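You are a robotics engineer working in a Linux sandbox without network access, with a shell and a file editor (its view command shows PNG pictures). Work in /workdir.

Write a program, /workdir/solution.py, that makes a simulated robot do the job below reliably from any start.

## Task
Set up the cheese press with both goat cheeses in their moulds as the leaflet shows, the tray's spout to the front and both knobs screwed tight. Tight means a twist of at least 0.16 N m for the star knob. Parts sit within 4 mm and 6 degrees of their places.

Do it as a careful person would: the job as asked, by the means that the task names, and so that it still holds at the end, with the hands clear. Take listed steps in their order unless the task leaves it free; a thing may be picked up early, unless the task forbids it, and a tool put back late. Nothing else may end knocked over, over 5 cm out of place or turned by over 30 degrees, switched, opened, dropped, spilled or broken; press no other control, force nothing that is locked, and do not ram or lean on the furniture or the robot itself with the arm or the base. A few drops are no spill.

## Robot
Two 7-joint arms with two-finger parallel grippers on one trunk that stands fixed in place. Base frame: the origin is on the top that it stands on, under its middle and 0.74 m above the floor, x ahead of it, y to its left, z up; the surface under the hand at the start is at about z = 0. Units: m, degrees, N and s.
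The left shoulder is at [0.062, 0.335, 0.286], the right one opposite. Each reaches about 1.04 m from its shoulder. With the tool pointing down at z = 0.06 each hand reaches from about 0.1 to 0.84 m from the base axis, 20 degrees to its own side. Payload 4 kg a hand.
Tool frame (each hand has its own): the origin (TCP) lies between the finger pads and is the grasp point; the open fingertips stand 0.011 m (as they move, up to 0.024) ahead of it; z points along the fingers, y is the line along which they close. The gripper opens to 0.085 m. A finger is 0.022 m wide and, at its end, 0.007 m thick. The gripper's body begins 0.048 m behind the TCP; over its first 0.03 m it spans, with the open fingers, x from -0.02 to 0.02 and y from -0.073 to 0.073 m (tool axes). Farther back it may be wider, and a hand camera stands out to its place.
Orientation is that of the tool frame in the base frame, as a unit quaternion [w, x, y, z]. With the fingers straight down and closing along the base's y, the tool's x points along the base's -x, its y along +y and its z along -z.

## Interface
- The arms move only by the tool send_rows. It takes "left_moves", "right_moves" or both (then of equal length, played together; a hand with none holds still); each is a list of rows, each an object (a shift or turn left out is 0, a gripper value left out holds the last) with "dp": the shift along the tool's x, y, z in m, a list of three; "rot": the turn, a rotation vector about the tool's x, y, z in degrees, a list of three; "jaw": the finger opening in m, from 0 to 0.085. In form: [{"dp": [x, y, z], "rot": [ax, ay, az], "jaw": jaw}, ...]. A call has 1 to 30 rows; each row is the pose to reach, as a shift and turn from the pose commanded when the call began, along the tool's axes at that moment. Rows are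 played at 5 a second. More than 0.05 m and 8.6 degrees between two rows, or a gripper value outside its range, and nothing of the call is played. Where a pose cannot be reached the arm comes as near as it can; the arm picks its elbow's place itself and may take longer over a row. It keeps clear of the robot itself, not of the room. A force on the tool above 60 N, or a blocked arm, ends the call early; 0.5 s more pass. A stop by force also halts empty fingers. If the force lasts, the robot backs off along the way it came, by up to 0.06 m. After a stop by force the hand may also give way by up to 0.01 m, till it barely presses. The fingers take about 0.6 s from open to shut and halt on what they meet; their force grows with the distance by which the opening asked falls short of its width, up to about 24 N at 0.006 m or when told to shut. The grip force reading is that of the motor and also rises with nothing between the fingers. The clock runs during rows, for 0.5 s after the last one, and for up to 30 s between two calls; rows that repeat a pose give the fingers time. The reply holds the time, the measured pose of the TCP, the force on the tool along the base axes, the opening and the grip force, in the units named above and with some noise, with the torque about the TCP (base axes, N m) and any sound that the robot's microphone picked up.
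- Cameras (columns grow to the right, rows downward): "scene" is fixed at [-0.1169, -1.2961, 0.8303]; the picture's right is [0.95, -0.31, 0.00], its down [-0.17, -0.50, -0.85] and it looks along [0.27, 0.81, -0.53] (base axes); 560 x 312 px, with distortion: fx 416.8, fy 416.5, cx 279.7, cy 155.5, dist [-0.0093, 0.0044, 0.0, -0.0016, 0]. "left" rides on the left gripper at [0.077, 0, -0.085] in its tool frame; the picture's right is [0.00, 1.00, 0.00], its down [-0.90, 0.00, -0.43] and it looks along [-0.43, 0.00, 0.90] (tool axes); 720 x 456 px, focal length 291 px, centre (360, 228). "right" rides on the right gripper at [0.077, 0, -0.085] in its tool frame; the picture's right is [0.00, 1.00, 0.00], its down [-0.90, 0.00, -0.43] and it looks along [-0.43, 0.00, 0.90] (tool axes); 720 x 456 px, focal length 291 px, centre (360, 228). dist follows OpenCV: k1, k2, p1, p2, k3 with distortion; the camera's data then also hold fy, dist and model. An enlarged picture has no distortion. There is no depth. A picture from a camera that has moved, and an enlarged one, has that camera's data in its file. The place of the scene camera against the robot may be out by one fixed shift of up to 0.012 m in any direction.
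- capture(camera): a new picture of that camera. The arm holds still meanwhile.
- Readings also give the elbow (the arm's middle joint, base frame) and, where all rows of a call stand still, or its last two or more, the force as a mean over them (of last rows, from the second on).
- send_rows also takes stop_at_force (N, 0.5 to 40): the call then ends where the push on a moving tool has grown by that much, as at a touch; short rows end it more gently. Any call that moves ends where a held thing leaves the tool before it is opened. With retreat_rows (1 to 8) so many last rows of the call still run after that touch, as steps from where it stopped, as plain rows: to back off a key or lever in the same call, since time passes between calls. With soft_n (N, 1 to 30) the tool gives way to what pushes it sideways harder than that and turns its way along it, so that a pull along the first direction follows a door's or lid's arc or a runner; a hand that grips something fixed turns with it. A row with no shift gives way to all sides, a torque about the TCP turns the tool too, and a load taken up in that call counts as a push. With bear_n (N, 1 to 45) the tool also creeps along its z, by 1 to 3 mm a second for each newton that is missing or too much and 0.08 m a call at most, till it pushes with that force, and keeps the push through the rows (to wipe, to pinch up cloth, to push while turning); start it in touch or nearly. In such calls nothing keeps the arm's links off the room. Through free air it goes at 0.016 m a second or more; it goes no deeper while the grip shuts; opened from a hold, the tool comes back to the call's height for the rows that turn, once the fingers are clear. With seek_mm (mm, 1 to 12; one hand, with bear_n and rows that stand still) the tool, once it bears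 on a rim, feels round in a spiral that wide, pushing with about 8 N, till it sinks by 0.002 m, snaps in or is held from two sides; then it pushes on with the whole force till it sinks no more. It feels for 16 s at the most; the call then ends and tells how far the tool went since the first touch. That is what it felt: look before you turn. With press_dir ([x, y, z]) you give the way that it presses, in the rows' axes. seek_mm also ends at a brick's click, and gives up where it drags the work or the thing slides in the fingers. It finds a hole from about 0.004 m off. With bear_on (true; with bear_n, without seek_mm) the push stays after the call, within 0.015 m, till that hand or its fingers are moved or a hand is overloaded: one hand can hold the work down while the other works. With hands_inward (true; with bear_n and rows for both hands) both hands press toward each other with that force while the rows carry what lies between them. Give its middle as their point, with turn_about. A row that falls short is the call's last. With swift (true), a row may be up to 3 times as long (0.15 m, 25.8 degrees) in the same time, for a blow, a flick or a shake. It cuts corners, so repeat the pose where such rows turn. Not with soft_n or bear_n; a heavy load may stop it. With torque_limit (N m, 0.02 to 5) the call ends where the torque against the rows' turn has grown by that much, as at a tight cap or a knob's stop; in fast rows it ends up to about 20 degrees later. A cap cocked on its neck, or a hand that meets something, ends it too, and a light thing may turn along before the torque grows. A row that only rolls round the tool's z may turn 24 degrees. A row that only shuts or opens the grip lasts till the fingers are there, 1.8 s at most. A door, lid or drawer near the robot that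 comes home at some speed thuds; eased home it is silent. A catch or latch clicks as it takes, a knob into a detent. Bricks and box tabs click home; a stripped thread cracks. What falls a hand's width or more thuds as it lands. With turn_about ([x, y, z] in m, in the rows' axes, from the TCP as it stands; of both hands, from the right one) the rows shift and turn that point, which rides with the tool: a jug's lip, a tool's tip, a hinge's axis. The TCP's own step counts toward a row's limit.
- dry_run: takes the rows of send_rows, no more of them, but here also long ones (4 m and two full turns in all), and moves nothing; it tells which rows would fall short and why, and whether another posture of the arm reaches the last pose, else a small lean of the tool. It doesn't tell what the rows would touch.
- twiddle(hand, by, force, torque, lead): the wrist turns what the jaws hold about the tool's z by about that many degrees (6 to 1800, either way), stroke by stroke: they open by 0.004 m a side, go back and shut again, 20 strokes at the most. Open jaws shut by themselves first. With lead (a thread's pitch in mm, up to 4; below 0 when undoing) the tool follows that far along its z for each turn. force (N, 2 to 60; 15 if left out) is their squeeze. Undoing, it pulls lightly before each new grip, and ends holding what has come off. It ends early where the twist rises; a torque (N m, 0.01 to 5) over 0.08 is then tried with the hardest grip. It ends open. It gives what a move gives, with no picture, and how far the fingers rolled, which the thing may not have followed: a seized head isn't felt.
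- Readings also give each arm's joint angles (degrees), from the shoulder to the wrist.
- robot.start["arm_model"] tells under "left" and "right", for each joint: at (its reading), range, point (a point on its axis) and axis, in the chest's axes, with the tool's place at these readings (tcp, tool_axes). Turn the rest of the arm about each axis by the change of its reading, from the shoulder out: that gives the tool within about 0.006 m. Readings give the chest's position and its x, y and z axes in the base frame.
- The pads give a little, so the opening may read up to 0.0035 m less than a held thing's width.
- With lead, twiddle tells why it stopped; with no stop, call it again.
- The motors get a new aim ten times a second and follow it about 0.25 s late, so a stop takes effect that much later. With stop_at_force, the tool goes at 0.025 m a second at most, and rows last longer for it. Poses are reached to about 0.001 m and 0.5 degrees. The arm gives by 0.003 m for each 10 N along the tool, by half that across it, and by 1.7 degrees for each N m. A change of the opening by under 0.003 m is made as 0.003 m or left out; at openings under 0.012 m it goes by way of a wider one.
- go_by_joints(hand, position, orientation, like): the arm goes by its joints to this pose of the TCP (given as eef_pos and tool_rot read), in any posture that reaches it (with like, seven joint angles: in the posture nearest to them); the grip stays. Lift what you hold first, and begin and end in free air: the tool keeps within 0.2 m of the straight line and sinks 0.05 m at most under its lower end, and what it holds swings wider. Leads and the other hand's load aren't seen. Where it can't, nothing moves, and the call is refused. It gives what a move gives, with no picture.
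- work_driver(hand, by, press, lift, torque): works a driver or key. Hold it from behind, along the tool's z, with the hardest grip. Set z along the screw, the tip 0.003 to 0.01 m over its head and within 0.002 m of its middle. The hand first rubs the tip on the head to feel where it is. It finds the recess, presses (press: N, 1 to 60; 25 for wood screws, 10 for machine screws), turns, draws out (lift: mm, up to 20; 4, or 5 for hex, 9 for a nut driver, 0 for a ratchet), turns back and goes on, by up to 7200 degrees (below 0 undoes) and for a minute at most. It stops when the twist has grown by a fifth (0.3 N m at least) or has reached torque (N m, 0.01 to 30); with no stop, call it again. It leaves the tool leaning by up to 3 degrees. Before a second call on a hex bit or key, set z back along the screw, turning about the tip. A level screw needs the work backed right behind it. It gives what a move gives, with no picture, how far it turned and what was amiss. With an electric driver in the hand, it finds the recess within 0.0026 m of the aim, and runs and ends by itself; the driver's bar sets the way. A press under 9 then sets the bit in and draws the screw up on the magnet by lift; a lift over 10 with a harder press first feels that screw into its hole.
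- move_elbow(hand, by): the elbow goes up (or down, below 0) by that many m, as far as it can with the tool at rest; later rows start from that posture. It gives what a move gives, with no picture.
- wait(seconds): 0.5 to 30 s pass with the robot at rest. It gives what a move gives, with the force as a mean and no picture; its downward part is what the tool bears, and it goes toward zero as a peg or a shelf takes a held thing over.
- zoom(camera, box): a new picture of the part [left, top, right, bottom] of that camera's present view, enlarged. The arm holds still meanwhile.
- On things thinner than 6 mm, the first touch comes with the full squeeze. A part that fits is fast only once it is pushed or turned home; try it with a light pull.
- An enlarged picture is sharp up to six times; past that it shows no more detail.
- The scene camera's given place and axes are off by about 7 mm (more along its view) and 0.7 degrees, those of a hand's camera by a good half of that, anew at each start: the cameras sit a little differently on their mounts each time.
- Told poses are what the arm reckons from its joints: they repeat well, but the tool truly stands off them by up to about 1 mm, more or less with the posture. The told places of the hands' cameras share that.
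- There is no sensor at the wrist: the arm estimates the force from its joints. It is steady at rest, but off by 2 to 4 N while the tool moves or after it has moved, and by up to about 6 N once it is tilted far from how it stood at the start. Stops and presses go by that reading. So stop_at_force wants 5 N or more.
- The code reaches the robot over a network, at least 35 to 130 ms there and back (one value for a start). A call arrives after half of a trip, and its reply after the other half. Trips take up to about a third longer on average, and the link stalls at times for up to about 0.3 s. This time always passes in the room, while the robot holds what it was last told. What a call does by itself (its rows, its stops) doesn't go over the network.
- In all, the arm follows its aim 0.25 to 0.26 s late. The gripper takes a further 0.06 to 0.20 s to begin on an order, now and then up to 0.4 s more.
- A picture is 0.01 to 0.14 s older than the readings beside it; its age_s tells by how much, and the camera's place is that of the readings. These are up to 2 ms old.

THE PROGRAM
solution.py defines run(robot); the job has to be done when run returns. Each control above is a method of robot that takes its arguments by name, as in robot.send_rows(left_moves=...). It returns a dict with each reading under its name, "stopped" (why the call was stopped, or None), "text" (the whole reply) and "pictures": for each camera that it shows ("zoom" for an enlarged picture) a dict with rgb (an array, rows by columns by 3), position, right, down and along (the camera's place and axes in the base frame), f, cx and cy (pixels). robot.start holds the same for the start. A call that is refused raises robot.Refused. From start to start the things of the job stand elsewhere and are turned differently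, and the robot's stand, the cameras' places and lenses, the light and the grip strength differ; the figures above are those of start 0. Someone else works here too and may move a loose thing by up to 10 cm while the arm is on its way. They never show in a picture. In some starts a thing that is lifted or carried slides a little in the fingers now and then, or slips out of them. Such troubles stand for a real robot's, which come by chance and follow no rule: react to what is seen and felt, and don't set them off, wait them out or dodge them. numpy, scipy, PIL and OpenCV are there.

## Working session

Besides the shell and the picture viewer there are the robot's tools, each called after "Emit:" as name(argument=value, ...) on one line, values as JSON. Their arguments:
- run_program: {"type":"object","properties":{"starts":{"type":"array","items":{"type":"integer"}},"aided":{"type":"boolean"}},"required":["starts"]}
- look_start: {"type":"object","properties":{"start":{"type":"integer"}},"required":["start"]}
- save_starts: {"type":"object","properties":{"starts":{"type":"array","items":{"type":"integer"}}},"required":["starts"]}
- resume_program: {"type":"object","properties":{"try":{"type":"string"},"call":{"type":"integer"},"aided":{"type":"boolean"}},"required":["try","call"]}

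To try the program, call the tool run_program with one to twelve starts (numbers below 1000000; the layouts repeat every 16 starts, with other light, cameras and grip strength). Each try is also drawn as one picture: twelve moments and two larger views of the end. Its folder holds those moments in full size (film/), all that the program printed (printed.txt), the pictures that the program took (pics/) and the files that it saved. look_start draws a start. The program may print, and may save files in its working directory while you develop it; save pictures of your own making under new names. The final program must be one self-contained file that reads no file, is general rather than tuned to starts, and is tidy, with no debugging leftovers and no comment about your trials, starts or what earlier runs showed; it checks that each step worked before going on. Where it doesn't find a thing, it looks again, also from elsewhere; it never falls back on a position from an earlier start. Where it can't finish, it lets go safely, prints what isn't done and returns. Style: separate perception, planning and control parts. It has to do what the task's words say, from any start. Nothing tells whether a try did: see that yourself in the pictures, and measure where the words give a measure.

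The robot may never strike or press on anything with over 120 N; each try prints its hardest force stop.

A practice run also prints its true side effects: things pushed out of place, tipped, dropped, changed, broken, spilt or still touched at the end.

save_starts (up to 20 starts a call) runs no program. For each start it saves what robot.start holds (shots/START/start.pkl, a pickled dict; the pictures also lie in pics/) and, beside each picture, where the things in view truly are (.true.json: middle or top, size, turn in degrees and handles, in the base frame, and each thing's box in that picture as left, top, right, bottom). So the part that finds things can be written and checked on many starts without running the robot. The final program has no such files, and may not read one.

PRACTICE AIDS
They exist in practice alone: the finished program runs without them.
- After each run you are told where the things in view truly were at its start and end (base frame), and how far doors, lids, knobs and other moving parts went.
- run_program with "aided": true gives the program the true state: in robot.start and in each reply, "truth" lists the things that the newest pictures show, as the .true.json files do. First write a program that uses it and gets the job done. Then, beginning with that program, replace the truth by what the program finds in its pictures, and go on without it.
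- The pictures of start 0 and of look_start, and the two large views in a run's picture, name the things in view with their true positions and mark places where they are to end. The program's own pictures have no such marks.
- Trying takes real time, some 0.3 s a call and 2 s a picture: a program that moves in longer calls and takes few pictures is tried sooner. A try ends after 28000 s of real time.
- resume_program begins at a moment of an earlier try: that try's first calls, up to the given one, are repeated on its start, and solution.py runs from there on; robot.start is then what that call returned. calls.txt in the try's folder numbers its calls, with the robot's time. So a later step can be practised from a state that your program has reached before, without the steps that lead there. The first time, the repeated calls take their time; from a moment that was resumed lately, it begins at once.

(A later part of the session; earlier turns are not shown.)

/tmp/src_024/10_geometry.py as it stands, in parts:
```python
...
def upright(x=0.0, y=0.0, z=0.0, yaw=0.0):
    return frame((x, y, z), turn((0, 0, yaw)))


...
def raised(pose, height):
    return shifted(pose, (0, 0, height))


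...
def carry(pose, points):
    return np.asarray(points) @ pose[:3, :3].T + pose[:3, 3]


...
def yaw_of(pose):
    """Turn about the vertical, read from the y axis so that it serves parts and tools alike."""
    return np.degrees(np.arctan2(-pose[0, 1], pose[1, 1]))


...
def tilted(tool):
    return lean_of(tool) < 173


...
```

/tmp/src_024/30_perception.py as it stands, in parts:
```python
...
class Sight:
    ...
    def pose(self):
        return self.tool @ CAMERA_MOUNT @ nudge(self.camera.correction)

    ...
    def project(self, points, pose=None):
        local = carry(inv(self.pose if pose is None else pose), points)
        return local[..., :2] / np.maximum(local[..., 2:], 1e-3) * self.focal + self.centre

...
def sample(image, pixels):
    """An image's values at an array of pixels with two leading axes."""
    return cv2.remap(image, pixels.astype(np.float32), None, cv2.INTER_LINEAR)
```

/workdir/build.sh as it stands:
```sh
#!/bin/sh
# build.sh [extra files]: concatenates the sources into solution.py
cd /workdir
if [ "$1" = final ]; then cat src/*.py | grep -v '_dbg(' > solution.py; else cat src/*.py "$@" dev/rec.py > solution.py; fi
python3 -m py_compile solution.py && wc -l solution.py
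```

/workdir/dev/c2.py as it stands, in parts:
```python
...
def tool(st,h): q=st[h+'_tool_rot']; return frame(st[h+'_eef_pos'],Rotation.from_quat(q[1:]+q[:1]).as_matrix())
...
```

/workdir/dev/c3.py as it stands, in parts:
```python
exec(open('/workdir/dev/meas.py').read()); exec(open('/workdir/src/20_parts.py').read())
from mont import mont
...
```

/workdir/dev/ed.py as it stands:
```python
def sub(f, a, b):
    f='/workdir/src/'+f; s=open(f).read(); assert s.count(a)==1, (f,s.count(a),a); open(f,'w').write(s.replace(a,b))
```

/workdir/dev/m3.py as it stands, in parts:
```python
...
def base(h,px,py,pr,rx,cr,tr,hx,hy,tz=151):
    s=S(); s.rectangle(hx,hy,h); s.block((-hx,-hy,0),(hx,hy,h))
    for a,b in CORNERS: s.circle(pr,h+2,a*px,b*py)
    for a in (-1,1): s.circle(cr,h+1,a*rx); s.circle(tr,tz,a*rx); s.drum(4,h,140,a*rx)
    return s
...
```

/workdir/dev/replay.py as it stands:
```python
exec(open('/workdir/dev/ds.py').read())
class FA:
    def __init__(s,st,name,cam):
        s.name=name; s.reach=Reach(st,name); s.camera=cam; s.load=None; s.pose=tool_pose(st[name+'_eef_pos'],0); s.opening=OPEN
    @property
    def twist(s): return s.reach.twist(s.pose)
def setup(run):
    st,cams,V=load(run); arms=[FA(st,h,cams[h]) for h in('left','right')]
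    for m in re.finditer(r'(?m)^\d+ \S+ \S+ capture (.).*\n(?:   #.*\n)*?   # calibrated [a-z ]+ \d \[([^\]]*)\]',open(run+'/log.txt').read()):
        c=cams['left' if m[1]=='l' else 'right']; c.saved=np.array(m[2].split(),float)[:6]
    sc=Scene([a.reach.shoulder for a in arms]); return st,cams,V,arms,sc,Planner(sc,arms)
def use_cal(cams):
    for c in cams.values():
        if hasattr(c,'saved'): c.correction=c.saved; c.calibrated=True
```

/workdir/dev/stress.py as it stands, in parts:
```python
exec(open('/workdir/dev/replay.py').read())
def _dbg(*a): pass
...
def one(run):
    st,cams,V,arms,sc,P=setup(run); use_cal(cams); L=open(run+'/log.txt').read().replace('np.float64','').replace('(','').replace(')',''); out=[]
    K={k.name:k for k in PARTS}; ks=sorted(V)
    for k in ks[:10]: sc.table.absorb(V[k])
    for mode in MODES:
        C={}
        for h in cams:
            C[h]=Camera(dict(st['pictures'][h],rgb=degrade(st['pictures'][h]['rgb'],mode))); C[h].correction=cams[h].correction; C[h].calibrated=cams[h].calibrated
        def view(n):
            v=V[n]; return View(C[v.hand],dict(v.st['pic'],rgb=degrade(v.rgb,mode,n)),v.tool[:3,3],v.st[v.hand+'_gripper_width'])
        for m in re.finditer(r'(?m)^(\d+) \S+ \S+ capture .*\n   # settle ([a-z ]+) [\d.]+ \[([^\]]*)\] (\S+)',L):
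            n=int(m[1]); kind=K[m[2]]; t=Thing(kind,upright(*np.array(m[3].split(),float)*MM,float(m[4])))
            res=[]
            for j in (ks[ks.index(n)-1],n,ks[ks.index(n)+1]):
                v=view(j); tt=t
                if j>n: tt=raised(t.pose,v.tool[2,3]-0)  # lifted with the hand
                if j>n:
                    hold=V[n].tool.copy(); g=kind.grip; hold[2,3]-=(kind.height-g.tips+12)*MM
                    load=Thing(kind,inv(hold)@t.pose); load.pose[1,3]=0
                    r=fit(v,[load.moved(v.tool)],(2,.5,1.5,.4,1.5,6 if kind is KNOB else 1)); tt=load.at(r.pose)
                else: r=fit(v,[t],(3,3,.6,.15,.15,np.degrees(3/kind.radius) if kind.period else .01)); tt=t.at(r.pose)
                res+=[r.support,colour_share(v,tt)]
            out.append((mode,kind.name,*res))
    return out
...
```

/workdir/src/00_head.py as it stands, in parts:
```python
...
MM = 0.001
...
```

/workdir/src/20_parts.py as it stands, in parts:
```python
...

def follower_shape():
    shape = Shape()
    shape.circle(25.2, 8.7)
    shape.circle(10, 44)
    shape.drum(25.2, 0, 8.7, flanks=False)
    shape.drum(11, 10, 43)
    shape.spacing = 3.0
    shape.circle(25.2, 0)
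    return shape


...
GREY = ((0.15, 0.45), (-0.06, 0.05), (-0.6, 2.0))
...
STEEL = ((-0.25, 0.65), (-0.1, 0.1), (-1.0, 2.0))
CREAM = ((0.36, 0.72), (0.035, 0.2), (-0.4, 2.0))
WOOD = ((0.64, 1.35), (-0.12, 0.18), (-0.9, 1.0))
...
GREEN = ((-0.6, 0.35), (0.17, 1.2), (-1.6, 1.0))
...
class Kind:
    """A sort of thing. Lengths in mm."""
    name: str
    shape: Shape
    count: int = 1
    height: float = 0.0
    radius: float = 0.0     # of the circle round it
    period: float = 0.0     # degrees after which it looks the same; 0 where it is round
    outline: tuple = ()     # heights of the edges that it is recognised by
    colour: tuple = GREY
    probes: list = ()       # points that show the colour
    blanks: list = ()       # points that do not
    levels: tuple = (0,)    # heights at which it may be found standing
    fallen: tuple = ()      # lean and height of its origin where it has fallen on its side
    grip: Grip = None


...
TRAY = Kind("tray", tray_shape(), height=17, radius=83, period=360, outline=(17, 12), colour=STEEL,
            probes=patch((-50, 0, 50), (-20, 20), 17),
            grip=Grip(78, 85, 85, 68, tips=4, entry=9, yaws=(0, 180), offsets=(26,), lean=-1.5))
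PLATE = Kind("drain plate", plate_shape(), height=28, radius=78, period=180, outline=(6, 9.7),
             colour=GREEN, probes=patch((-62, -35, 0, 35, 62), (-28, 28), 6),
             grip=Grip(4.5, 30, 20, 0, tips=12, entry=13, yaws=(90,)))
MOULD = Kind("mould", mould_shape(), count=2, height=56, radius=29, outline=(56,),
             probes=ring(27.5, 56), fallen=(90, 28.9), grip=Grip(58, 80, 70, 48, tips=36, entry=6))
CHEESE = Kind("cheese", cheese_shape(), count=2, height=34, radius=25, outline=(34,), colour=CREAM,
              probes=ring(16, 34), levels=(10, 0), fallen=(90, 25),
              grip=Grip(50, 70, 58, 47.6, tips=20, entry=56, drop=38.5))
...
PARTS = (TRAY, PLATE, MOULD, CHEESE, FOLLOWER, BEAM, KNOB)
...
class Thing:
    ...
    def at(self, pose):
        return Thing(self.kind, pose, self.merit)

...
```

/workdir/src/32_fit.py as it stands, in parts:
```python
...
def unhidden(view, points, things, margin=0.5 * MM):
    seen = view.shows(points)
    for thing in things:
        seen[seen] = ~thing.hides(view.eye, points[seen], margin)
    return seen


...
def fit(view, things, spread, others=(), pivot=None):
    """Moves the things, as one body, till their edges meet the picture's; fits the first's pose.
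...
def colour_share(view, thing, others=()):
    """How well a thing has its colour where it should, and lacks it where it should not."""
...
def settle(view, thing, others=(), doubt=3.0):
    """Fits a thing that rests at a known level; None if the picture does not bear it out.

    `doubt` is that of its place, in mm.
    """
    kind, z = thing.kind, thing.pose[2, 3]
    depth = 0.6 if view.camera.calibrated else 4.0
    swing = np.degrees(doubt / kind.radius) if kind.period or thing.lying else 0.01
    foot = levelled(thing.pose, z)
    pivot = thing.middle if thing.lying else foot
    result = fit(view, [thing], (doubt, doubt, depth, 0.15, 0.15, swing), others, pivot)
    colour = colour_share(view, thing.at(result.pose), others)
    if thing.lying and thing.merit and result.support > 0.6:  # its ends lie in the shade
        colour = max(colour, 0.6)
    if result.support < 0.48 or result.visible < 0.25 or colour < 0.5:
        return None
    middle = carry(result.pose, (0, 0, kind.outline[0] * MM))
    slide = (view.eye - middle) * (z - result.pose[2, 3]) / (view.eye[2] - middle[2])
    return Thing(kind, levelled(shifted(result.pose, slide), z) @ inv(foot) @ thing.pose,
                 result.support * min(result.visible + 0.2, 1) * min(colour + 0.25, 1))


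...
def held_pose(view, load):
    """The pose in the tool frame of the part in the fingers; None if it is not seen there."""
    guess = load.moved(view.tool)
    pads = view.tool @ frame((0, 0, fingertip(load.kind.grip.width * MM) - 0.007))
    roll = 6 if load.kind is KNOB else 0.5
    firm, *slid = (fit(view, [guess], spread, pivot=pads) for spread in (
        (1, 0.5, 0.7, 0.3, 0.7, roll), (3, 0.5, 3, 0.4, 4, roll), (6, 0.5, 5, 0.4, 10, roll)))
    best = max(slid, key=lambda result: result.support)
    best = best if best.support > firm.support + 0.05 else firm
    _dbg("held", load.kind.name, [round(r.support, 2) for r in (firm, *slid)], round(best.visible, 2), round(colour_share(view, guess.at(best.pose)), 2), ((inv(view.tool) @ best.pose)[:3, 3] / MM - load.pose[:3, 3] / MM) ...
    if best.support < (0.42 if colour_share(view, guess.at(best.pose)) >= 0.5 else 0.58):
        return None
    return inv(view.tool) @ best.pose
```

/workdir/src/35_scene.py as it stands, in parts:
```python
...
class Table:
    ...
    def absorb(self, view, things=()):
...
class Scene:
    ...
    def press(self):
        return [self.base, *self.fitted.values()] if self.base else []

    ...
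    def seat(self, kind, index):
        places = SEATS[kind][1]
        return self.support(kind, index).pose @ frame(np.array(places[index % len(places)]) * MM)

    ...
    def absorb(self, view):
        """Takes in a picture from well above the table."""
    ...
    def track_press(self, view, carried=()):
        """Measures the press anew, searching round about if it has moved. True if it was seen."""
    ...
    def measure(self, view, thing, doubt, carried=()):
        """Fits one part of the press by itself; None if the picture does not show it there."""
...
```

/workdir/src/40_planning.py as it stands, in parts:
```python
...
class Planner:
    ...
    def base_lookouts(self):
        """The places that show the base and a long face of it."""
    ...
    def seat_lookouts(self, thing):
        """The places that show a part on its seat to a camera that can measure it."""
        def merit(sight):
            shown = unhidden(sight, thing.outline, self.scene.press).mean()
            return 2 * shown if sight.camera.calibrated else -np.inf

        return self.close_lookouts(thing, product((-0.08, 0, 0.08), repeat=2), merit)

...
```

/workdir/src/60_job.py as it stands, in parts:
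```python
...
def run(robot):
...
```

```bash
cd /workdir; cat > /tmp/col.py <<'E'
exec(open('/workdir/dev/replay.py').read())
def _dbg(*a): pass
from multiprocessing import Pool
def one(run):
    st,cams,V,arms,sc,P=setup(run); use_cal(cams); L=open(run+'/log.txt').read().replace('np.float64','').replace('(','').replace(')',''); out=[]
    K={k.name:k for k in PARTS}; ks=sorted(V)
    def add(name,v,t,others=()):
        pts=carry(t.pose,np.array(t.kind.probes)*MM); pts=pts[unhidden(v,pts,others)]
        if len(pts)>2: 
            px=v.project(pts)[None]
            out.append((name,*np.median(sample(v.tint,px)[0],0),sample(v.glare,px).mean(),run[-11:],v.hand[0],v.st['n']))
    for m in re.finditer(r'(?m)^(\d+) \S+ \S+ capture .*\n   # settle ([a-z ]+) [\d.]+ \[([^\]]*)\] (\S+)',L):
        n=int(m[1]); kind=K[m[2]]; t=Thing(kind,upright(*np.array(m[3].split(),float)*MM,float(m[4])))
        for j in (ks[ks.index(n)-1],n): add(kind.name,V[j],t)
    for m in re.finditer(r'(?m)^(\d+) \S+ \S+ capture .*\n(?:   # press.*\n)   # measure (cheese|follower) ',L):
        v=V[int(m[1])]
        if v.tool[2,3]>0.2 or tilted(v.tool): continue
        r=fit(v,[Thing(MOULD,upright(*v.tool[:2,3],0.041))],(3,3,.3,.1,.1,.01))
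        add(m[2]+' in',v,Thing(K[m[2]],raised(r.pose,0.034*(m[2]=='follower'))),[Thing(MOULD,r.pose)])
    return out
runs=sorted(glob.glob('/workdir/runs/024_*')+glob.glob('/workdir/runs/020_*')+glob.glob('/workdir/runs/017_*'))
with Pool(2) as p: R=sum(p.map(one,runs),[])
pickle.dump(R,open('/tmp/col.pkl','wb'))
for name in sorted({r[0] for r in R}):
    a=np.array([r[1:5] for r in R if r[0]==name]); print(f'{name:12}',len(a),*[np.percentile(a[:,i],[0,3,50,97,100]).round(2) for i in range(3)],'glare',(a[:,3]>.5).mean().round(2))
for i in (1,2): print([(round(float(r[1]),2),round(float(r[2]),3),*r[5:]) for r in sorted([r for r in R if r[0].startswith('cheese')],key=lambda r:r[i])[:5]])
E
time python3 /tmp/col.py
```

```text
beam         62 [0.73 0.77 0.82 0.89 0.94] [-0.02 -0.01 -0.    0.01  0.01] [-0.46 -0.27 -0.07  0.1   0.14] glare 0.0
cheese       124 [0.3  0.39 0.51 0.58 0.6 ] [0.03 0.05 0.07 0.08 0.09] [0.09 0.19 0.42 0.57 0.61] glare 0.03
cheese in    60 [0.43 0.45 0.49 0.54 0.55] [0.06 0.06 0.07 0.08 0.09] [-0.29 -0.29 -0.07  0.08  0.14] glare 0.0
drain plate  72 [-0.09 -0.08  0.02  0.08  0.08] [0.27 0.3  0.38 0.48 0.49] [-0.68 -0.64 -0.41 -0.13 -0.08] glare 0.0
follower     128 [0.77 0.78 0.86 0.95 1.01] [0.01 0.02 0.04 0.05 0.06] [-0.38 -0.34 -0.04  0.19  0.32] glare 0.0
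follower in  56 [0.71 0.75 0.81 0.89 0.89] [0.02 0.02 0.03 0.05 0.05] [-0.5  -0.46 -0.25 -0.06 -0.05] glare 0.0
knob         120 [0.82 0.87 1.04 1.47 1.58] [-0.49 -0.47 -0.35 -0.29 -0.26] [-1.05 -0.7  -0.32 -0.    0.04] glare 0.0
mould        124 [0.19 0.22 0.28 0.34 0.36] [-0.02 -0.01  0.    0.01  0.02] [0.2  0.27 0.44 0.61 0.71] glare 0.12
tray         66 [0.18 0.25 0.32 0.43 0.44] [-0.02 -0.01  0.    0.01  0.02] [-0.29 -0.24  0.11  0.49  0.62] glare 0.03
[(0.3, 0.033, '020_start14', 'r', 173), (0.31, 0.04, '024_start29', 'r', 165), (0.35, 0.09, '020_start15', 'r', 215), (0.38, 0.073, '024_start29', 'r', 167), (0.39, 0.074, '020_start15', 'r', 191)]
[(0.3, 0.033, '020_start14', 'r', 173), (0.31, 0.04, '024_start29', 'r', 165), (0.5, 0.052, '024_start28', 'r', 178), (0.56, 0.052, '024_start24', 'l', 149), (0.5, 0.053, '024_start28', 'r', 154)]
real	0m48.866s
user	1m21.078s
sys	0m4.204s
```

```bash
cd /workdir; cat > /tmp/e3.py <<'E'
exec(open('/workdir/dev/ed.py').read())
sub('20_parts.py','CREAM = ((0.36, 0.72), (0.035, 0.2), (-0.4, 2.0))','CREAM = ((0.36, 0.72), (0.035, 0.2), (-0.7, 2.0))')
sub('20_parts.py','''    colour: tuple = GREY
''','''    faint: float = 0.0      # share of its edges that are too faint to count on
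    colour: tuple = GREY
''')
sub('20_parts.py','''             colour=GREEN, probes=patch''','''             faint=0.18, colour=GREEN, probes=patch''')
sub('32_fit.py','''    colour = colour_share(view, thing.at(result.pose), others)
    if thing.lying and thing.merit and result.support > 0.6:  # its ends lie in the shade
        colour = max(colour, 0.6)
    if result.support < 0.48 or result.visible < 0.25 or colour < 0.5:
''','''    support = result.support / (1 - kind.faint)
    colour = colour_share(view, thing.at(result.pose), others)
    if thing.lying and thing.merit and support > 0.6:  # its ends lie in the shade
        colour = max(colour, 0.6)
    if support < 0.48 or result.visible < 0.25 or colour < 0.5:
''')
sub('32_fit.py','                 result.support * min(','                 support * min(')
sub('32_fit.py','(0.42 if colour_share','(0.38 if colour_share')
E
python3 /tmp/e3.py; for f in runs/01[6-9]_*/log.txt runs/02[04]_*/log.txt; do grep -B1 -H "left the tool" $f | grep -v "#" | grep -o "^runs/[0-9a-z_]*\|[0-9]* t=\|p=\[[^]]*\]\|stopped in row [0-9]*\| n=[0-9]*" | tr '\n' ' '; grep -q "left the tool" $f && (grep -B12 "left the tool" $f | grep -o "held [a-z]*\|settle [a-z]*" | tail -1); done; grep -h setbacks runs/01[6-9]_*/printed.txt runs/02[04]_*/printed.txt | tr ',' '\n' | sed -e 's/.*[0-9]:\([a-z ]\)/\1/' -e "s/[]']//g" | sort | uniq -c | sort -rn | head -30
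```

```text
runs/016_start0 154 t=  n=10 runs/016_start0 155 t=  n=25 p=[461.4, -602.8, 177.0] stopped in row 6 runs/016_start0 156 t=  n=4 p=[461.5, -602.9, 131.6] runs/016_start0 237 t=  n=10 runs/016_start0 238 t=  n=25 p=[461.0, -602.5, 132.8] stopped in row 5 runs/016_start0 239 t=  n=4 p=[460.5, -603.3, 80.1] held thing
runs/017_start3 47 t=  n=10 runs/017_start3 48 t=  n=20 p=[461.7, 140.0, 124.9] stopped in row 4 runs/017_start3 49 t=  n=4 p=[461.1, 138.3, 80.0] runs/017_start3 90 t=  n=10 runs/017_start3 91 t=  n=26 p=[188.3, -45.9, 177.3] stopped in row 6 runs/017_start3 92 t=  n=4 p=[188.5, -46.6, 124.6] held thing
runs/020_start12 80 t=  n=10 runs/020_start12 81 t=  n=23 p=[205.6, 153.5, 206.1] stopped in row 7 runs/020_start12 125 t=  n=10 runs/020_start12 126 t=  n=25 p=[336.8, 241.0, 157.7] stopped in row 4 held thing
runs/020_start15 77 t=  n=10 runs/020_start15 78 t=  n=21 p=[245.1, -10.4, 213.4] stopped in row 12 runs/020_start15 91 t=  n=2 p=[208.5, 24.9, 36.0] runs/020_start15 92 t=  n=3 p=[208.9, 24.4, 61.7] stopped in row 3 held thing
runs/020_start8 138 t=  n=2 p=[236.0, -244.5, 51.2] runs/020_start8 139 t=  n=3 p=[235.8, -245.3, 76.3] stopped in row 3 runs/020_start8 179 t=  n=10 runs/020_start8 180 t=  n=22 p=[234.1, -245.5, 215.9] stopped in row 6 held thing
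runs/024_start28 211 t=  n=10 runs/024_start28 212 t=  n=17 p=[473.1, -122.3, 229.7] stopped in row 12 held thing
     16 right arm fell short of a pose
     15 setbacks: [
      9 t tool; commanded pose is now measured one
      8 no cheese was found within reach
      8 no beam was found within reach
      8 left camera could not be calibrated
      4 no mould was found within reach
      3 mould is no longer there
      3 knob is no longer there
      3 front of press was not found
      2 drain plate is no longer there
      2 cheese does not sit on its seat
      1 tray has shifted too far in fingers
      1 cheese is no longer there
      1 a knob is out of reach
```

```bash
cd /workdir; cat > /tmp/t25.py <<'E'
exec(open('/workdir/dev/replay.py').read())
def _dbg(*a):
    if a[0] in('labels','measure'): print('   ',*a)
for run,last in (('runs/024_start23',22),('runs/024_start17',17)):
    st,cams,V,arms,sc,P=setup(run)
    for k in (-1,0): sc.table.absorb(V[k])
    for k in sorted(V):
        if k>last: break
        t0=time.time(); sc.absorb(V[k]); print(k,'leaf',sc.leaflet and ((sc.leaflet.pose[:2,3]/MM).round(),round(yaw_of(sc.leaflet.pose))),'base',(sc.base.pose[:2,3]/MM).round(),round(yaw_of(sc.base.pose)),sc.front_known,len(sc.loose),f'{time.time()-t0:.1f}s')
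t0=time.time(); print(len(P.base_lookouts()),time.time()-t0)
use_cal(cams); sc.loose=[]
for kind in (TRAY,PLATE,MOULD):
    for i in range(kind.count): sc.fitted[kind,i]=Thing(kind,sc.seat(kind,i))
sc.track_press(V[244])
for i in (0,1):
    ch=Thing(CHEESE,sc.seat(CHEESE,i)); print((ch.pose[:3,3]/MM).round(),sc.measure(V[244],ch,2.0) is not None)
t0=time.time(); L=P.seat_lookouts(ch); print(len(L),time.time()-t0,[(round(c,2),a.name,(p[:2,3]/MM).round()) for c,a,p in L[:4]])
E
python3 /tmp/t25.py; ./build.sh
```

```text
-1 leaf (array([609., 189.]), -94) base [ 232. -164.] 69 False 6 3.6s
0 leaf (array([609., 189.]), -94) base [ 232. -164.] 69 False 9 2.5s
4 leaf (array([609., 189.]), -94) base [ 232. -164.] 69 False 10 2.4s
7 leaf (array([609., 189.]), -94) base [ 236. -157.] 70 False 10 2.1s
10 leaf (array([609., 189.]), -94) base [ 236. -157.] 70 False 10 1.2s
13 leaf (array([609., 189.]), -94) base [ 236. -157.] 70 False 11 1.6s
    labels -1 -0.02 -0.01 0.0 0.27
16 leaf (array([609., 189.]), -94) base [ 236. -157.] -110 False 11 1.3s
    labels 1 -0.02 -0.01 0.01 0.27
19 leaf (array([609., 189.]), -94) base [ 236. -157.] -110 True 11 1.2s
22 leaf (array([609., 189.]), -94) base [ 236. -157.] -110 True 11 0.7s
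-1 leaf None base [363. 203.] 48 False 6 3.1s
0 leaf (array([747., 195.]), -11) base [362. 191.] 48 False 7 3.2s
    labels 1 0.22 0.3 0.32 0.33
4 leaf (array([822., 189.]), -139) base [362. 191.] -132 False 8 3.3s
7 leaf (array([822., 189.]), -139) base [361. 191.] -132 False 11 3.3s
    labels 1 0.26 0.36 0.38 0.35
11 leaf (array([822., 189.]), -139) base [361. 200.] -132 True 11 1.2s
14 leaf (array([822., 189.]), -139) base [361. 200.] -132 True 11 0.6s
17 leaf (array([822., 189.]), -139) base [361. 200.] -132 True 11 0.6s
223 2.30072021484375
    measure cheese 0.58 0.44 1.0 [-3.1 -1.  -0.5] [-0.4  0.5  0. ]
[384. 222.  41.] True
    measure cheese 0.3 0.33 1.0 [0.8 0.3 0.9] [ 0.   0.1 -0. ]
[337. 170.  41.] True
198 0.4785044193267822 [(np.float64(-1.98), 'right', array([391., 230.])), (np.float64(-1.98), 'right', array([397., 117.])), (np.float64(-1.97), 'left', array([397., 117.])), (np.float64(-1.96), 'left', array([284., 111.]))]
2319 solution.py
```

```bash
cd /workdir; rm -rf /tmp/src_025; cp -r src /tmp/src_025
```

```text
(no output)
```

Emit:
run_program(starts=[39,42,33,40,31,18,19,25,38,43,32,45])

```text
start 39: the program ran to its end; ended at 1043 s after 526 calls; force stops 0; side effects: none; picture: runs/025_start39/film.png
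truly, at the start (base frame, m): press base middle [0.235, -0.158, 0.076], turned -110.0 degrees; whey tray middle [0.405, 0.05, 0.009], turned -89.0 degrees; drain plate middle [0.174, 0.077, 0.014], turned 96.0 degrees; cheese mould middle [0.28, 0.209, 0.028], turned 109.0 degrees; fresh goat cheese middle [0.369, -0.566, 0.027], turned -111.0 degrees; wooden follower middle [0.501, -0.321, 0.022], turned -159.0 degrees; cheese mould middle [0.294, 0.096, 0.028], turned -9.0 degrees; fresh goat cheese middle [0.453, -0.598, 0.027], turned -111.0 degrees; wooden follower middle [0.448, -0.412, 0.022], turned -166.0 degrees; press beam middle [0.415, -0.223, 0.009], turned 87.0 degrees; star knob middle [0.306, -0.363, 0.009], turned -29.0 degrees; star knob middle [0.22, -0.405, 0.009], turned -103.0 degrees; leaflet middle [0.6, 0.183, 0.133], turned -93.0 degrees; small cheese board middle [0.411, -0.582, 0.005], turned -111.0 degrees
truly, at the end (base frame, m): press base middle [0.363, -0.19, 0.076], turned -51.0 degrees; whey tray middle [0.35, -0.199, 0.04], turned -51.0 degrees; drain plate middle [0.362, -0.188, 0.049], turned 129.0 degrees; cheese mould middle [0.386, -0.217, 0.07], turned 89.0 degrees; wooden follower middle [0.387, -0.218, 0.097], turned -1.0 degrees; cheese mould middle [0.341, -0.161, 0.069], turned 44.0 degrees; wooden follower middle [0.341, -0.162, 0.097], turned -50.0 degrees; press beam middle [0.364, -0.19, 0.128], turned 129.0 degrees; star knob middle [0.31, -0.124, 0.148], turned -7.0 degrees; star knob middle [0.417, -0.255, 0.147], turned -176.0 degrees; small cheese board middle [0.411, -0.582, 0.005], turned -111.0 degrees
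Not done (no knob was found within reach): knob not fitted, knobs not tight.
setbacks: ['48:t tool; commanded pose is now measured one', '137:mould is no longer there', '409:knob does not sit on its seat', '424:t tool; commanded pose is now measured one', '451:no knob was found within reach', '478:no knob was found within reach', '502:no knob was found within reach', '526:no knob was found within reach']

start 42: the program ran to its end; ended at 847 s after 408 calls; force stops 0; side effects: none; picture: runs/025_start42/film.png
truly, at the start (base frame, m): press base middle [0.571, -0.203, 0.076], turned 179.0 degrees; whey tray middle [0.494, -0.008, 0.009], turned 76.0 degrees; drain plate middle [0.225, 0.171, 0.014], turned 119.0 degrees; cheese mould middle [0.343, 0.201, 0.028], turned -80.0 degrees; fresh goat cheese middle [0.308, -0.546, 0.027], turned 29.0 degrees; wooden follower middle [0.31, -0.369, 0.022], turned -164.0 degrees; cheese mould middle [0.457, 0.247, 0.028], turned -36.0 degrees; fresh goat cheese middle [0.38, -0.593, 0.027], turned -112.0 degrees; wooden follower middle [0.569, -0.374, 0.022], turned -159.0 degrees; press beam middle [0.251, -0.042, 0.009], turned -26.0 degrees; star knob middle [0.272, -0.241, 0.009], turned 42.0 degrees; star knob middle [0.406, -0.375, 0.009], turned -104.0 degrees; leaflet middle [0.697, 0.161, 0.133], turned -86.0 degrees
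truly, at the end (base frame, m): press base middle [0.571, -0.203, 0.076], turned 179.0 degrees; whey tray middle [0.571, -0.187, 0.04], turned 179.0 degrees; drain plate middle [0.57, -0.203, 0.049], turned 179.0 degrees; cheese mould middle [0.606, -0.203, 0.069], turned -125.0 degrees; wooden follower middle [0.606, -0.202, 0.097], turned -135.0 degrees; cheese mould middle [0.536, -0.202, 0.069], turned -67.0 degrees; wooden follower middle [0.537, -0.201, 0.097], turned -142.0 degrees; press beam middle [0.57, -0.203, 0.128], turned -1.0 degrees; star knob middle [0.656, -0.205, 0.147], turned 21.0 degrees; star knob middle [0.486, -0.201, 0.147], turned -89.0 degrees; leaflet middle [0.697, 0.161, 0.133], turned -86.0 degrees
The press is set up and both knobs are tight.
setbacks: ['197:follower is no longer there']

start 33: the program ran to its end; ended at 861 s after 434 calls; force stops 0; side effects: none; picture: runs/025_start33/film.png
truly, at the start (base frame, m): press base middle [0.361, 0.196, 0.076], turned -132.0 degrees; whey tray middle [0.586, 0.309, 0.009], turned 107.0 degrees; drain plate middle [0.456, 0.509, 0.014], turned -58.0 degrees; cheese mould middle [0.642, 0.538, 0.028], turned -128.0 degrees; fresh goat cheese middle [0.195, -0.101, 0.027], turned -70.0 degrees; wooden follower middle [0.083, 0.049, 0.022], turned -18.0 degrees; cheese mould middle [0.772, 0.365, 0.028], turned -124.0 degrees; fresh goat cheese middle [0.247, -0.181, 0.027], turned -136.0 degrees; wooden follower middle [0.509, 0.039, 0.022], turned 178.0 degrees; press beam middle [0.253, 0.34, 0.009], turned -171.0 degrees; star knob middle [0.251, 0.01, 0.009], turned 140.0 degrees; star knob middle [0.165, 0.012, 0.009], turned 60.0 degrees; small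 cheese board middle [0.215, -0.149, 0.005], turned -136.0 degrees
truly, at the end (base frame, m): press base middle [0.361, 0.196, 0.076], turned -132.0 degrees; whey tray middle [0.349, 0.207, 0.04], turned -132.0 degrees; drain plate middle [0.361, 0.196, 0.049], turned -132.0 degrees; cheese mould middle [0.385, 0.222, 0.069], turned -126.0 degrees; wooden follower middle [0.338, 0.17, 0.097], turned 1.0 degrees; cheese mould middle [0.338, 0.17, 0.069], turned 135.0 degrees; wooden follower middle [0.386, 0.223, 0.097], turned -150.0 degrees; press beam middle [0.361, 0.197, 0.128], turned -132.0 degrees; star knob middle [0.304, 0.133, 0.147], turned 157.0 degrees; star knob middle [0.418, 0.259, 0.147], turned -174.0 degrees
The press is set up and both knobs are tight.
setbacks: []

start 40: the program ran to its end; ended at 909 s after 468 calls; force stops 0; side effects: none; picture: runs/025_start40/film.png
truly, at the start (base frame, m): press base middle [0.386, 0.076, 0.076], turned -44.0 degrees; whey tray middle [0.579, 0.178, 0.009], turned -135.0 degrees; drain plate middle [0.426, 0.28, 0.014], turned -50.0 degrees; cheese mould middle [0.602, 0.447, 0.028], turned -126.0 degrees; fresh goat cheese middle [0.159, -0.198, 0.027], turned -121.0 degrees; wooden follower middle [0.444, -0.113, 0.022], turned -156.0 degrees; cheese mould middle [0.558, 0.307, 0.028], turned 51.0 degrees; fresh goat cheese middle [0.236, -0.244, 0.027], turned -121.0 degrees; wooden follower middle [-0.02, -0.152, 0.022], turned -153.0 degrees; press beam middle [0.167, 0.273, 0.009], turned 63.0 degrees; star knob middle [0.257, -0.054, 0.009], turned 111.0 degrees; star knob middle [0.213, 0.0, 0.009], turned 7.0 degrees; leaflet middle [0.736, 0.063, 0.133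], turned -141.0 degrees; small cheese board middle [0.197, -0.221, 0.005], turned -121.0 degrees
truly, at the end (base frame, m): press base middle [0.386, 0.077, 0.076], turned -44.0 degrees; whey tray middle [0.376, 0.064, 0.04], turned -44.0 degrees; drain plate middle [0.388, 0.076, 0.049], turned -44.0 degrees; cheese mould middle [0.413, 0.052, 0.069], turned -171.0 degrees; wooden follower middle [0.413, 0.053, 0.097], turned -155.0 degrees; cheese mould middle [0.364, 0.1, 0.069], turned -54.0 degrees; wooden follower middle [0.364, 0.1, 0.097], turned -92.0 degrees; press beam middle [0.387, 0.076, 0.128], turned 136.0 degrees; star knob middle [0.447, 0.017, 0.147], turned -28.0 degrees; star knob middle [0.325, 0.136, 0.147], turned 34.0 degrees
The press is set up and both knobs are tight.
setbacks: []

start 31: the program ran to its end; ended at 862 s after 405 calls; force stops 0; side effects: none; picture: runs/025_start31/film.png
truly, at the start (base frame, m): press base middle [0.38, -0.135, 0.076], turned -87.0 degrees; whey tray middle [0.434, 0.106, 0.009], turned -82.0 degrees; drain plate middle [0.159, 0.068, 0.014], turned 78.0 degrees; cheese mould middle [0.239, 0.243, 0.028], turned -112.0 degrees; fresh goat cheese middle [0.399, -0.592, 0.027], turned 84.0 degrees; wooden follower middle [0.526, -0.222, 0.022], turned 107.0 degrees; cheese mould middle [0.449, 0.282, 0.028], turned -64.0 degrees; fresh goat cheese middle [0.497, -0.597, 0.027], turned 29.0 degrees; wooden follower middle [0.259, -0.409, 0.022], turned 116.0 degrees; press beam middle [0.185, -0.169, 0.009], turned -30.0 degrees; star knob middle [0.466, -0.328, 0.009], turned -105.0 degrees; star knob middle [0.411, -0.436, 0.009], turned -12.0 degrees; leaflet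 middle [0.665, 0.22, 0.133], turned -93.0 degrees; small cheese board middle [0.435, -0.566, 0.005], turned -79.0 degrees
truly, at the end (base frame, m): press base middle [0.38, -0.135, 0.076], turned -87.0 degrees; whey tray middle [0.364, -0.135, 0.04], turned -87.0 degrees; drain plate middle [0.381, -0.134, 0.049], turned 93.0 degrees; cheese mould middle [0.379, -0.099, 0.069], turned -124.0 degrees; wooden follower middle [0.38, -0.098, 0.097], turned 124.0 degrees; cheese mould middle [0.382, -0.169, 0.069], turned -123.0 degrees; wooden follower middle [0.382, -0.169, 0.097], turned 178.0 degrees; press beam middle [0.38, -0.135, 0.128], turned -87.0 degrees; star knob middle [0.375, -0.05, 0.147], turned -7.0 degrees; star knob middle [0.384, -0.22, 0.147], turned 96.0 degrees
The press is set up and both knobs are tight.
setbacks: []

start 18: the program ran to its end; ended at 912 s after 420 calls; force stops 0; side effects: none; picture: runs/025_start18/film.png
truly, at the start (base frame, m): press base middle [0.296, -0.069, 0.076], turned -164.0 degrees; whey tray middle [0.423, 0.158, 0.009], turned -76.0 degrees; drain plate middle [0.21, 0.15, 0.014], turned 155.0 degrees; cheese mould middle [0.287, 0.321, 0.028], turned -85.0 degrees; fresh goat cheese middle [0.213, -0.513, 0.027], turned -95.0 degrees; wooden follower middle [0.482, -0.014, 0.022], turned -66.0 degrees; cheese mould middle [0.443, 0.321, 0.028], turned -57.0 degrees; fresh goat cheese middle [0.285, -0.498, 0.027], turned -95.0 degrees; wooden follower middle [0.496, -0.141, 0.022], turned -171.0 degrees; press beam middle [0.175, -0.286, 0.009], turned 69.0 degrees; star knob middle [0.406, -0.296, 0.009], turned -109.0 degrees; star knob middle [0.277, -0.242, 0.009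], turned -120.0 degrees; leaflet middle [0.653, 0.132, 0.133], turned -94.0 degrees
truly, at the end (base frame, m): press base middle [0.296, -0.069, 0.076], turned -164.0 degrees; whey tray middle [0.291, -0.053, 0.04], turned -165.0 degrees; drain plate middle [0.296, -0.069, 0.049], turned -164.0 degrees; cheese mould middle [0.263, -0.078, 0.069], turned -145.0 degrees; wooden follower middle [0.33, -0.059, 0.097], turned -51.0 degrees; cheese mould middle [0.329, -0.06, 0.069], turned -73.0 degrees; wooden follower middle [0.263, -0.077, 0.097], turned -155.0 degrees; press beam middle [0.295, -0.07, 0.128], turned 16.0 degrees; star knob middle [0.377, -0.046, 0.147], turned -100.0 degrees; leaflet middle [0.653, 0.132, 0.133], turned -94.0 degrees; small cheese board middle [0.258, -0.517, 0.005], turned -95.0 degrees
The press is set up and both knobs are tight.
setbacks: ['261:beam is no longer there']

start 19: the program ran to its end; ended at 854 s after 399 calls; force stops 0; side effects: none; picture: runs/025_start19/film.png
truly, at the start (base frame, m): press base middle [0.409, -0.125, 0.076], turned -93.0 degrees; whey tray middle [0.448, 0.111, 0.009], turned -83.0 degrees; drain plate middle [0.189, -0.046, 0.014], turned -22.0 degrees; cheese mould middle [0.312, 0.103, 0.028], turned -124.0 degrees; wooden follower middle [0.537, -0.122, 0.022], turned 63.0 degrees; cheese mould middle [0.319, 0.212, 0.028], turned -97.0 degrees; fresh goat cheese middle [0.363, -0.555, 0.027], turned -98.0 degrees; wooden follower middle [0.602, -0.361, 0.022], turned 134.0 degrees; press beam middle [0.224, -0.257, 0.009], turned 110.0 degrees; star knob middle [0.453, -0.297, 0.009], turned -59.0 degrees; star knob middle [0.465, -0.43, 0.009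], turned -125.0 degrees; small cheese board middle [0.318, -0.549, 0.005], turned -98.0 degrees; leaflet middle [0.684, 0.16, 0.133], turned -81.0 degrees
truly, at the end (base frame, m): press base middle [0.409, -0.125, 0.076], turned -93.0 degrees; whey tray middle [0.393, -0.125, 0.04], turned -93.0 degrees; drain plate middle [0.41, -0.125, 0.049], turned -93.0 degrees; cheese mould middle [0.412, -0.09, 0.069], turned -128.0 degrees; wooden follower middle [0.412, -0.09, 0.097], turned 90.0 degrees; cheese mould middle [0.409, -0.16, 0.069], turned -130.0 degrees; wooden follower middle [0.408, -0.16, 0.097], turned 177.0 degrees; press beam middle [0.409, -0.126, 0.128], turned 87.0 degrees; star knob middle [0.405, -0.21, 0.147], turned -39.0 degrees; star knob middle [0.413, -0.04, 0.147], turned -15.0 degrees; leaflet middle [0.684, 0.16, 0.133], turned -81.0 degrees
The press is set up and both knobs are tight.
setbacks: []

start 25: the program ran to its end; ended at 785 s after 368 calls; force stops 0; side effects: none; picture: runs/025_start25/film.png
truly, at the start (base frame, m): press base middle [0.386, -0.122, 0.076], turned -89.0 degrees; whey tray middle [0.482, 0.102, 0.009], turned 99.0 degrees; drain plate middle [0.192, -0.001, 0.014], turned 148.0 degrees; cheese mould middle [0.329, 0.183, 0.028], turned -60.0 degrees; fresh goat cheese middle [0.292, -0.544, 0.027], turned -97.0 degrees; wooden follower middle [0.528, -0.261, 0.022], turned -72.0 degrees; cheese mould middle [0.484, 0.251, 0.028], turned -119.0 degrees; fresh goat cheese middle [0.381, -0.555, 0.027], turned -97.0 degrees; wooden follower middle [0.18, -0.268, 0.022], turned -177.0 degrees; press beam middle [0.262, -0.219, 0.009], turned 91.0 degrees; star knob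 middle [0.391, -0.312, 0.009], turned -121.0 degrees; star knob middle [0.416, -0.396, 0.009], turned -162.0 degrees; leaflet middle [0.668, 0.14, 0.133], turned -90.0 degrees
truly, at the end (base frame, m): press base middle [0.386, -0.122, 0.076], turned -89.0 degrees; whey tray middle [0.37, -0.121, 0.04], turned -90.0 degrees; drain plate middle [0.387, -0.121, 0.049], turned -89.0 degrees; cheese mould middle [0.387, -0.086, 0.069], turned -120.0 degrees; wooden follower middle [0.387, -0.085, 0.097], turned -42.0 degrees; cheese mould middle [0.389, -0.156, 0.069], turned -178.0 degrees; wooden follower middle [0.389, -0.157, 0.097], turned 139.0 degrees; press beam middle [0.386, -0.122, 0.128], turned 91.0 degrees; star knob middle [0.387, -0.207, 0.147], turned -56.0 degrees; star knob middle [0.386, -0.037, 0.147], turned -53.0 degrees; leaflet middle [0.668, 0.14, 0.133], turned -90.0 degrees
The press is set up and both knobs are tight.
setbacks: []

start 38: the program ran to its end; ended at 811 s after 398 calls; force stops 0; side effects: none; picture: runs/025_start38/film.png
truly, at the start (base frame, m): press base middle [0.392, 0.122, 0.076], turned -133.0 degrees; whey tray middle [0.567, 0.244, 0.009], turned -139.0 degrees; drain plate middle [0.475, 0.417, 0.014], turned -39.0 degrees; cheese mould middle [0.624, 0.472, 0.028], turned -130.0 degrees; fresh goat cheese middle [0.066, -0.098, 0.027], turned -142.0 degrees; wooden follower middle [0.268, -0.196, 0.022], turned -139.0 degrees; cheese mould middle [0.692, 0.378, 0.028], turned 179.0 degrees; fresh goat cheese middle [0.121, -0.169, 0.027], turned -142.0 degrees; wooden follower middle [0.527, 0.08, 0.022], turned 46.0 degrees; press beam middle [0.322, 0.287, 0.009],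 turned -161.0 degrees; star knob middle [0.204, 0.042, 0.009], turned -137.0 degrees; star knob middle [0.212, -0.104, 0.009], turned -164.0 degrees; small cheese board middle [0.094, -0.134, 0.005], turned -142.0 degrees
truly, at the end (base frame, m): press base middle [0.392, 0.122, 0.076], turned -133.0 degrees; whey tray middle [0.381, 0.133, 0.04], turned -133.0 degrees; drain plate middle [0.393, 0.122, 0.049], turned -133.0 degrees; cheese mould middle [0.37, 0.096, 0.069], turned 111.0 degrees; wooden follower middle [0.37, 0.096, 0.097], turned -63.0 degrees; cheese mould middle [0.418, 0.147, 0.069], turned -180.0 degrees; wooden follower middle [0.417, 0.147, 0.097], turned 47.0 degrees; press beam middle [0.392, 0.121, 0.128], turned -133.0 degrees; star knob middle [0.451, 0.184, 0.147], turned -73.0 degrees; star knob middle [0.334, 0.06, 0.147], turned -173.0 degrees; leaflet middle [0.814, 0.123, 0.133], turned -143.0 degrees
The press is set up and both knobs are tight.
setbacks: []

start 43: the program ran to its end; ended at 847 s after 420 calls; force stops 0; side effects: none; picture: runs/025_start43/film.png
truly, at the start (base frame, m): press base middle [0.484, 0.143, 0.076], turned -19.0 degrees; whey tray middle [0.667, 0.264, 0.009], turned -49.0 degrees; drain plate middle [0.342, 0.37, 0.014], turned 170.0 degrees; cheese mould middle [0.621, 0.536, 0.028], turned -133.0 degrees; fresh goat cheese middle [0.079, -0.072, 0.027], turned 16.0 degrees; wooden follower middle [0.442, -0.199, 0.022], turned -21.0 degrees; cheese mould middle [0.695, 0.437, 0.028], turned -172.0 degrees; fresh goat cheese middle [0.173, -0.14, 0.027], turned 58.0 degrees; wooden follower middle [0.351, -0.06, 0.022], turned -63.0 degrees; press beam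 middle [0.183, 0.208, 0.009], turned -9.0 degrees; star knob middle [0.361, 0.055, 0.009], turned 179.0 degrees; star knob middle [0.25, -0.088, 0.009], turned -138.0 degrees; small cheese board middle [0.118, -0.124, 0.005], turned -125.0 degrees
truly, at the end (base frame, m): press base middle [0.484, 0.143, 0.076], turned -19.0 degrees; whey tray middle [0.479, 0.127, 0.04], turned -19.0 degrees; drain plate middle [0.484, 0.142, 0.049], turned -19.0 degrees; cheese mould middle [0.517, 0.13, 0.069], turned -166.0 degrees; wooden follower middle [0.518, 0.13, 0.097], turned 20.0 degrees; cheese mould middle [0.452, 0.153, 0.069], turned -176.0 degrees; wooden follower middle [0.454, 0.153, 0.097], turned -19.0 degrees; press beam middle [0.484, 0.142, 0.128], turned -19.0 degrees; star knob middle [0.403, 0.17, 0.147], turned 147.0 degrees; star knob middle [0.564, 0.115, 0.147], turned -94.0 degrees
The press is set up and both knobs are tight.
setbacks: ['217:fingers did not close on follower']

start 32: the program ran to its end; ended at 780 s after 395 calls; force stops 0; side effects: none; picture: runs/025_start32/film.png
truly, at the start (base frame, m): press base middle [0.321, -0.188, 0.076], turned 87.0 degrees; whey tray middle [0.406, 0.039, 0.009], turned -100.0 degrees; drain plate middle [0.495, -0.209, 0.014], turned -12.0 degrees; cheese mould middle [0.209, 0.083, 0.028], turned 110.0 degrees; fresh goat cheese middle [0.186, -0.569, 0.027], turned -97.0 degrees; wooden follower middle [0.384, -0.409, 0.022], turned 27.0 degrees; cheese mould middle [0.289, 0.177, 0.028], turned -61.0 degrees; fresh goat cheese middle [0.3, -0.602, 0.027], turned -97.0 degrees; wooden follower middle [0.506, -0.45, 0.022], turned 32.0 degrees; star knob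 middle [0.286, -0.401, 0.009], turned 161.0 degrees; star knob middle [0.202, -0.454, 0.009], turned -115.0 degrees; leaflet middle [0.612, 0.147, 0.133], turned -87.0 degrees; small cheese board middle [0.255, -0.597, 0.005], turned -97.0 degrees
truly, at the end (base frame, m): press base middle [0.321, -0.188, 0.076], turned 87.0 degrees; whey tray middle [0.337, -0.189, 0.04], turned 87.0 degrees; drain plate middle [0.321, -0.187, 0.049], turned -93.0 degrees; cheese mould middle [0.324, -0.152, 0.069], turned 62.0 degrees; fresh goat cheese middle [0.186, -0.569, 0.027], turned -97.0 degrees; wooden follower middle [0.384, -0.409, 0.022], turned 27.0 degrees; cheese mould middle [0.319, -0.223, 0.069], turned -125.0 degrees; fresh goat cheese middle [0.324, -0.151, 0.058], turned 22.0 degrees; wooden follower middle [0.506, -0.45, 0.022], turned 32.0 degrees; press beam middle [0.127, -0.19, 0.009], turned -144.0 degrees; star knob middle [0.286, -0.401, 0.009], turned 161.0 degrees; star knob middle [0.202, -0.454, 0.009], turned -115.0 degrees; small cheese board middle [0.255, -0.597, 0.005], turned -97.0 degrees
Not done (no cheese was found within reach): cheese not fitted, follower not fitted, follower not fitted, beam not fitted, knob not fitted, knob not fitted, knobs not tight.
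setbacks: ['206:no cheese was found within reach', '211:cheese is no longer there', '284:no cheese was found within reach', '343:no cheese was found within reach', '367:no cheese was found within reach', '395:no cheese was found within reach']

start 45: the program ran to its end; ended at 839 s after 407 calls; force stops 0; side effects: none; picture: runs/025_start45/film.png
truly, at the start (base frame, m): press base middle [0.555, -0.217, 0.076], turned -71.0 degrees; whey tray middle [0.453, 0.047, 0.009], turned 50.0 degrees; drain plate middle [0.18, 0.082, 0.014], turned -91.0 degrees; cheese mould middle [0.217, 0.226, 0.028], turned -85.0 degrees; fresh goat cheese middle [0.232, -0.587, 0.027], turned -58.0 degrees; wooden follower middle [0.155, -0.212, 0.022], turned 70.0 degrees; cheese mould middle [0.435, 0.194, 0.028], turned -91.0 degrees; fresh goat cheese middle [0.308, -0.538, 0.027], turned -58.0 degrees; wooden follower middle [0.492, -0.423, 0.022], turned 108.0 degrees; press beam middle [0.262, -0.125, 0.009], turned 78.0 degrees; star knob middle [0.343, -0.308, 0.009], turned 41.0 degrees; star knob middle [0.296, -0.395, 0.009], turned 36.0 degrees; leaflet middle [0.688, 0.174, 0.133], turned -82.0 degrees; small cheese board middle [0.27, -0.562, 0.005], turned -58.0 degrees
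truly, at the end (base frame, m): press base middle [0.555, -0.217, 0.076], turned -71.0 degrees; whey tray middle [0.54, -0.222, 0.04], turned -71.0 degrees; drain plate middle [0.556, -0.216, 0.049], turned -71.0 degrees; cheese mould middle [0.568, -0.249, 0.069], turned 158.0 degrees; fresh goat cheese middle [0.546, -0.184, 0.058], turned -38.0 degrees; wooden follower middle [0.545, -0.183, 0.097], turned -46.0 degrees; cheese mould middle [0.545, -0.183, 0.069], turned -87.0 degrees; wooden follower middle [0.568, -0.249, 0.097], turned 97.0 degrees; press beam middle [0.555, -0.216, 0.128], turned -71.0 degrees; star knob middle [0.583, -0.297, 0.147], turned 7.0 degrees; star knob middle [0.527, -0.136, 0.147], turned 172.0 degrees; leaflet middle [0.688, 0.174, 0.133], turned -82.0 degrees
The press is set up and both knobs are tight.
setbacks: ['253:beam is no longer there']
```

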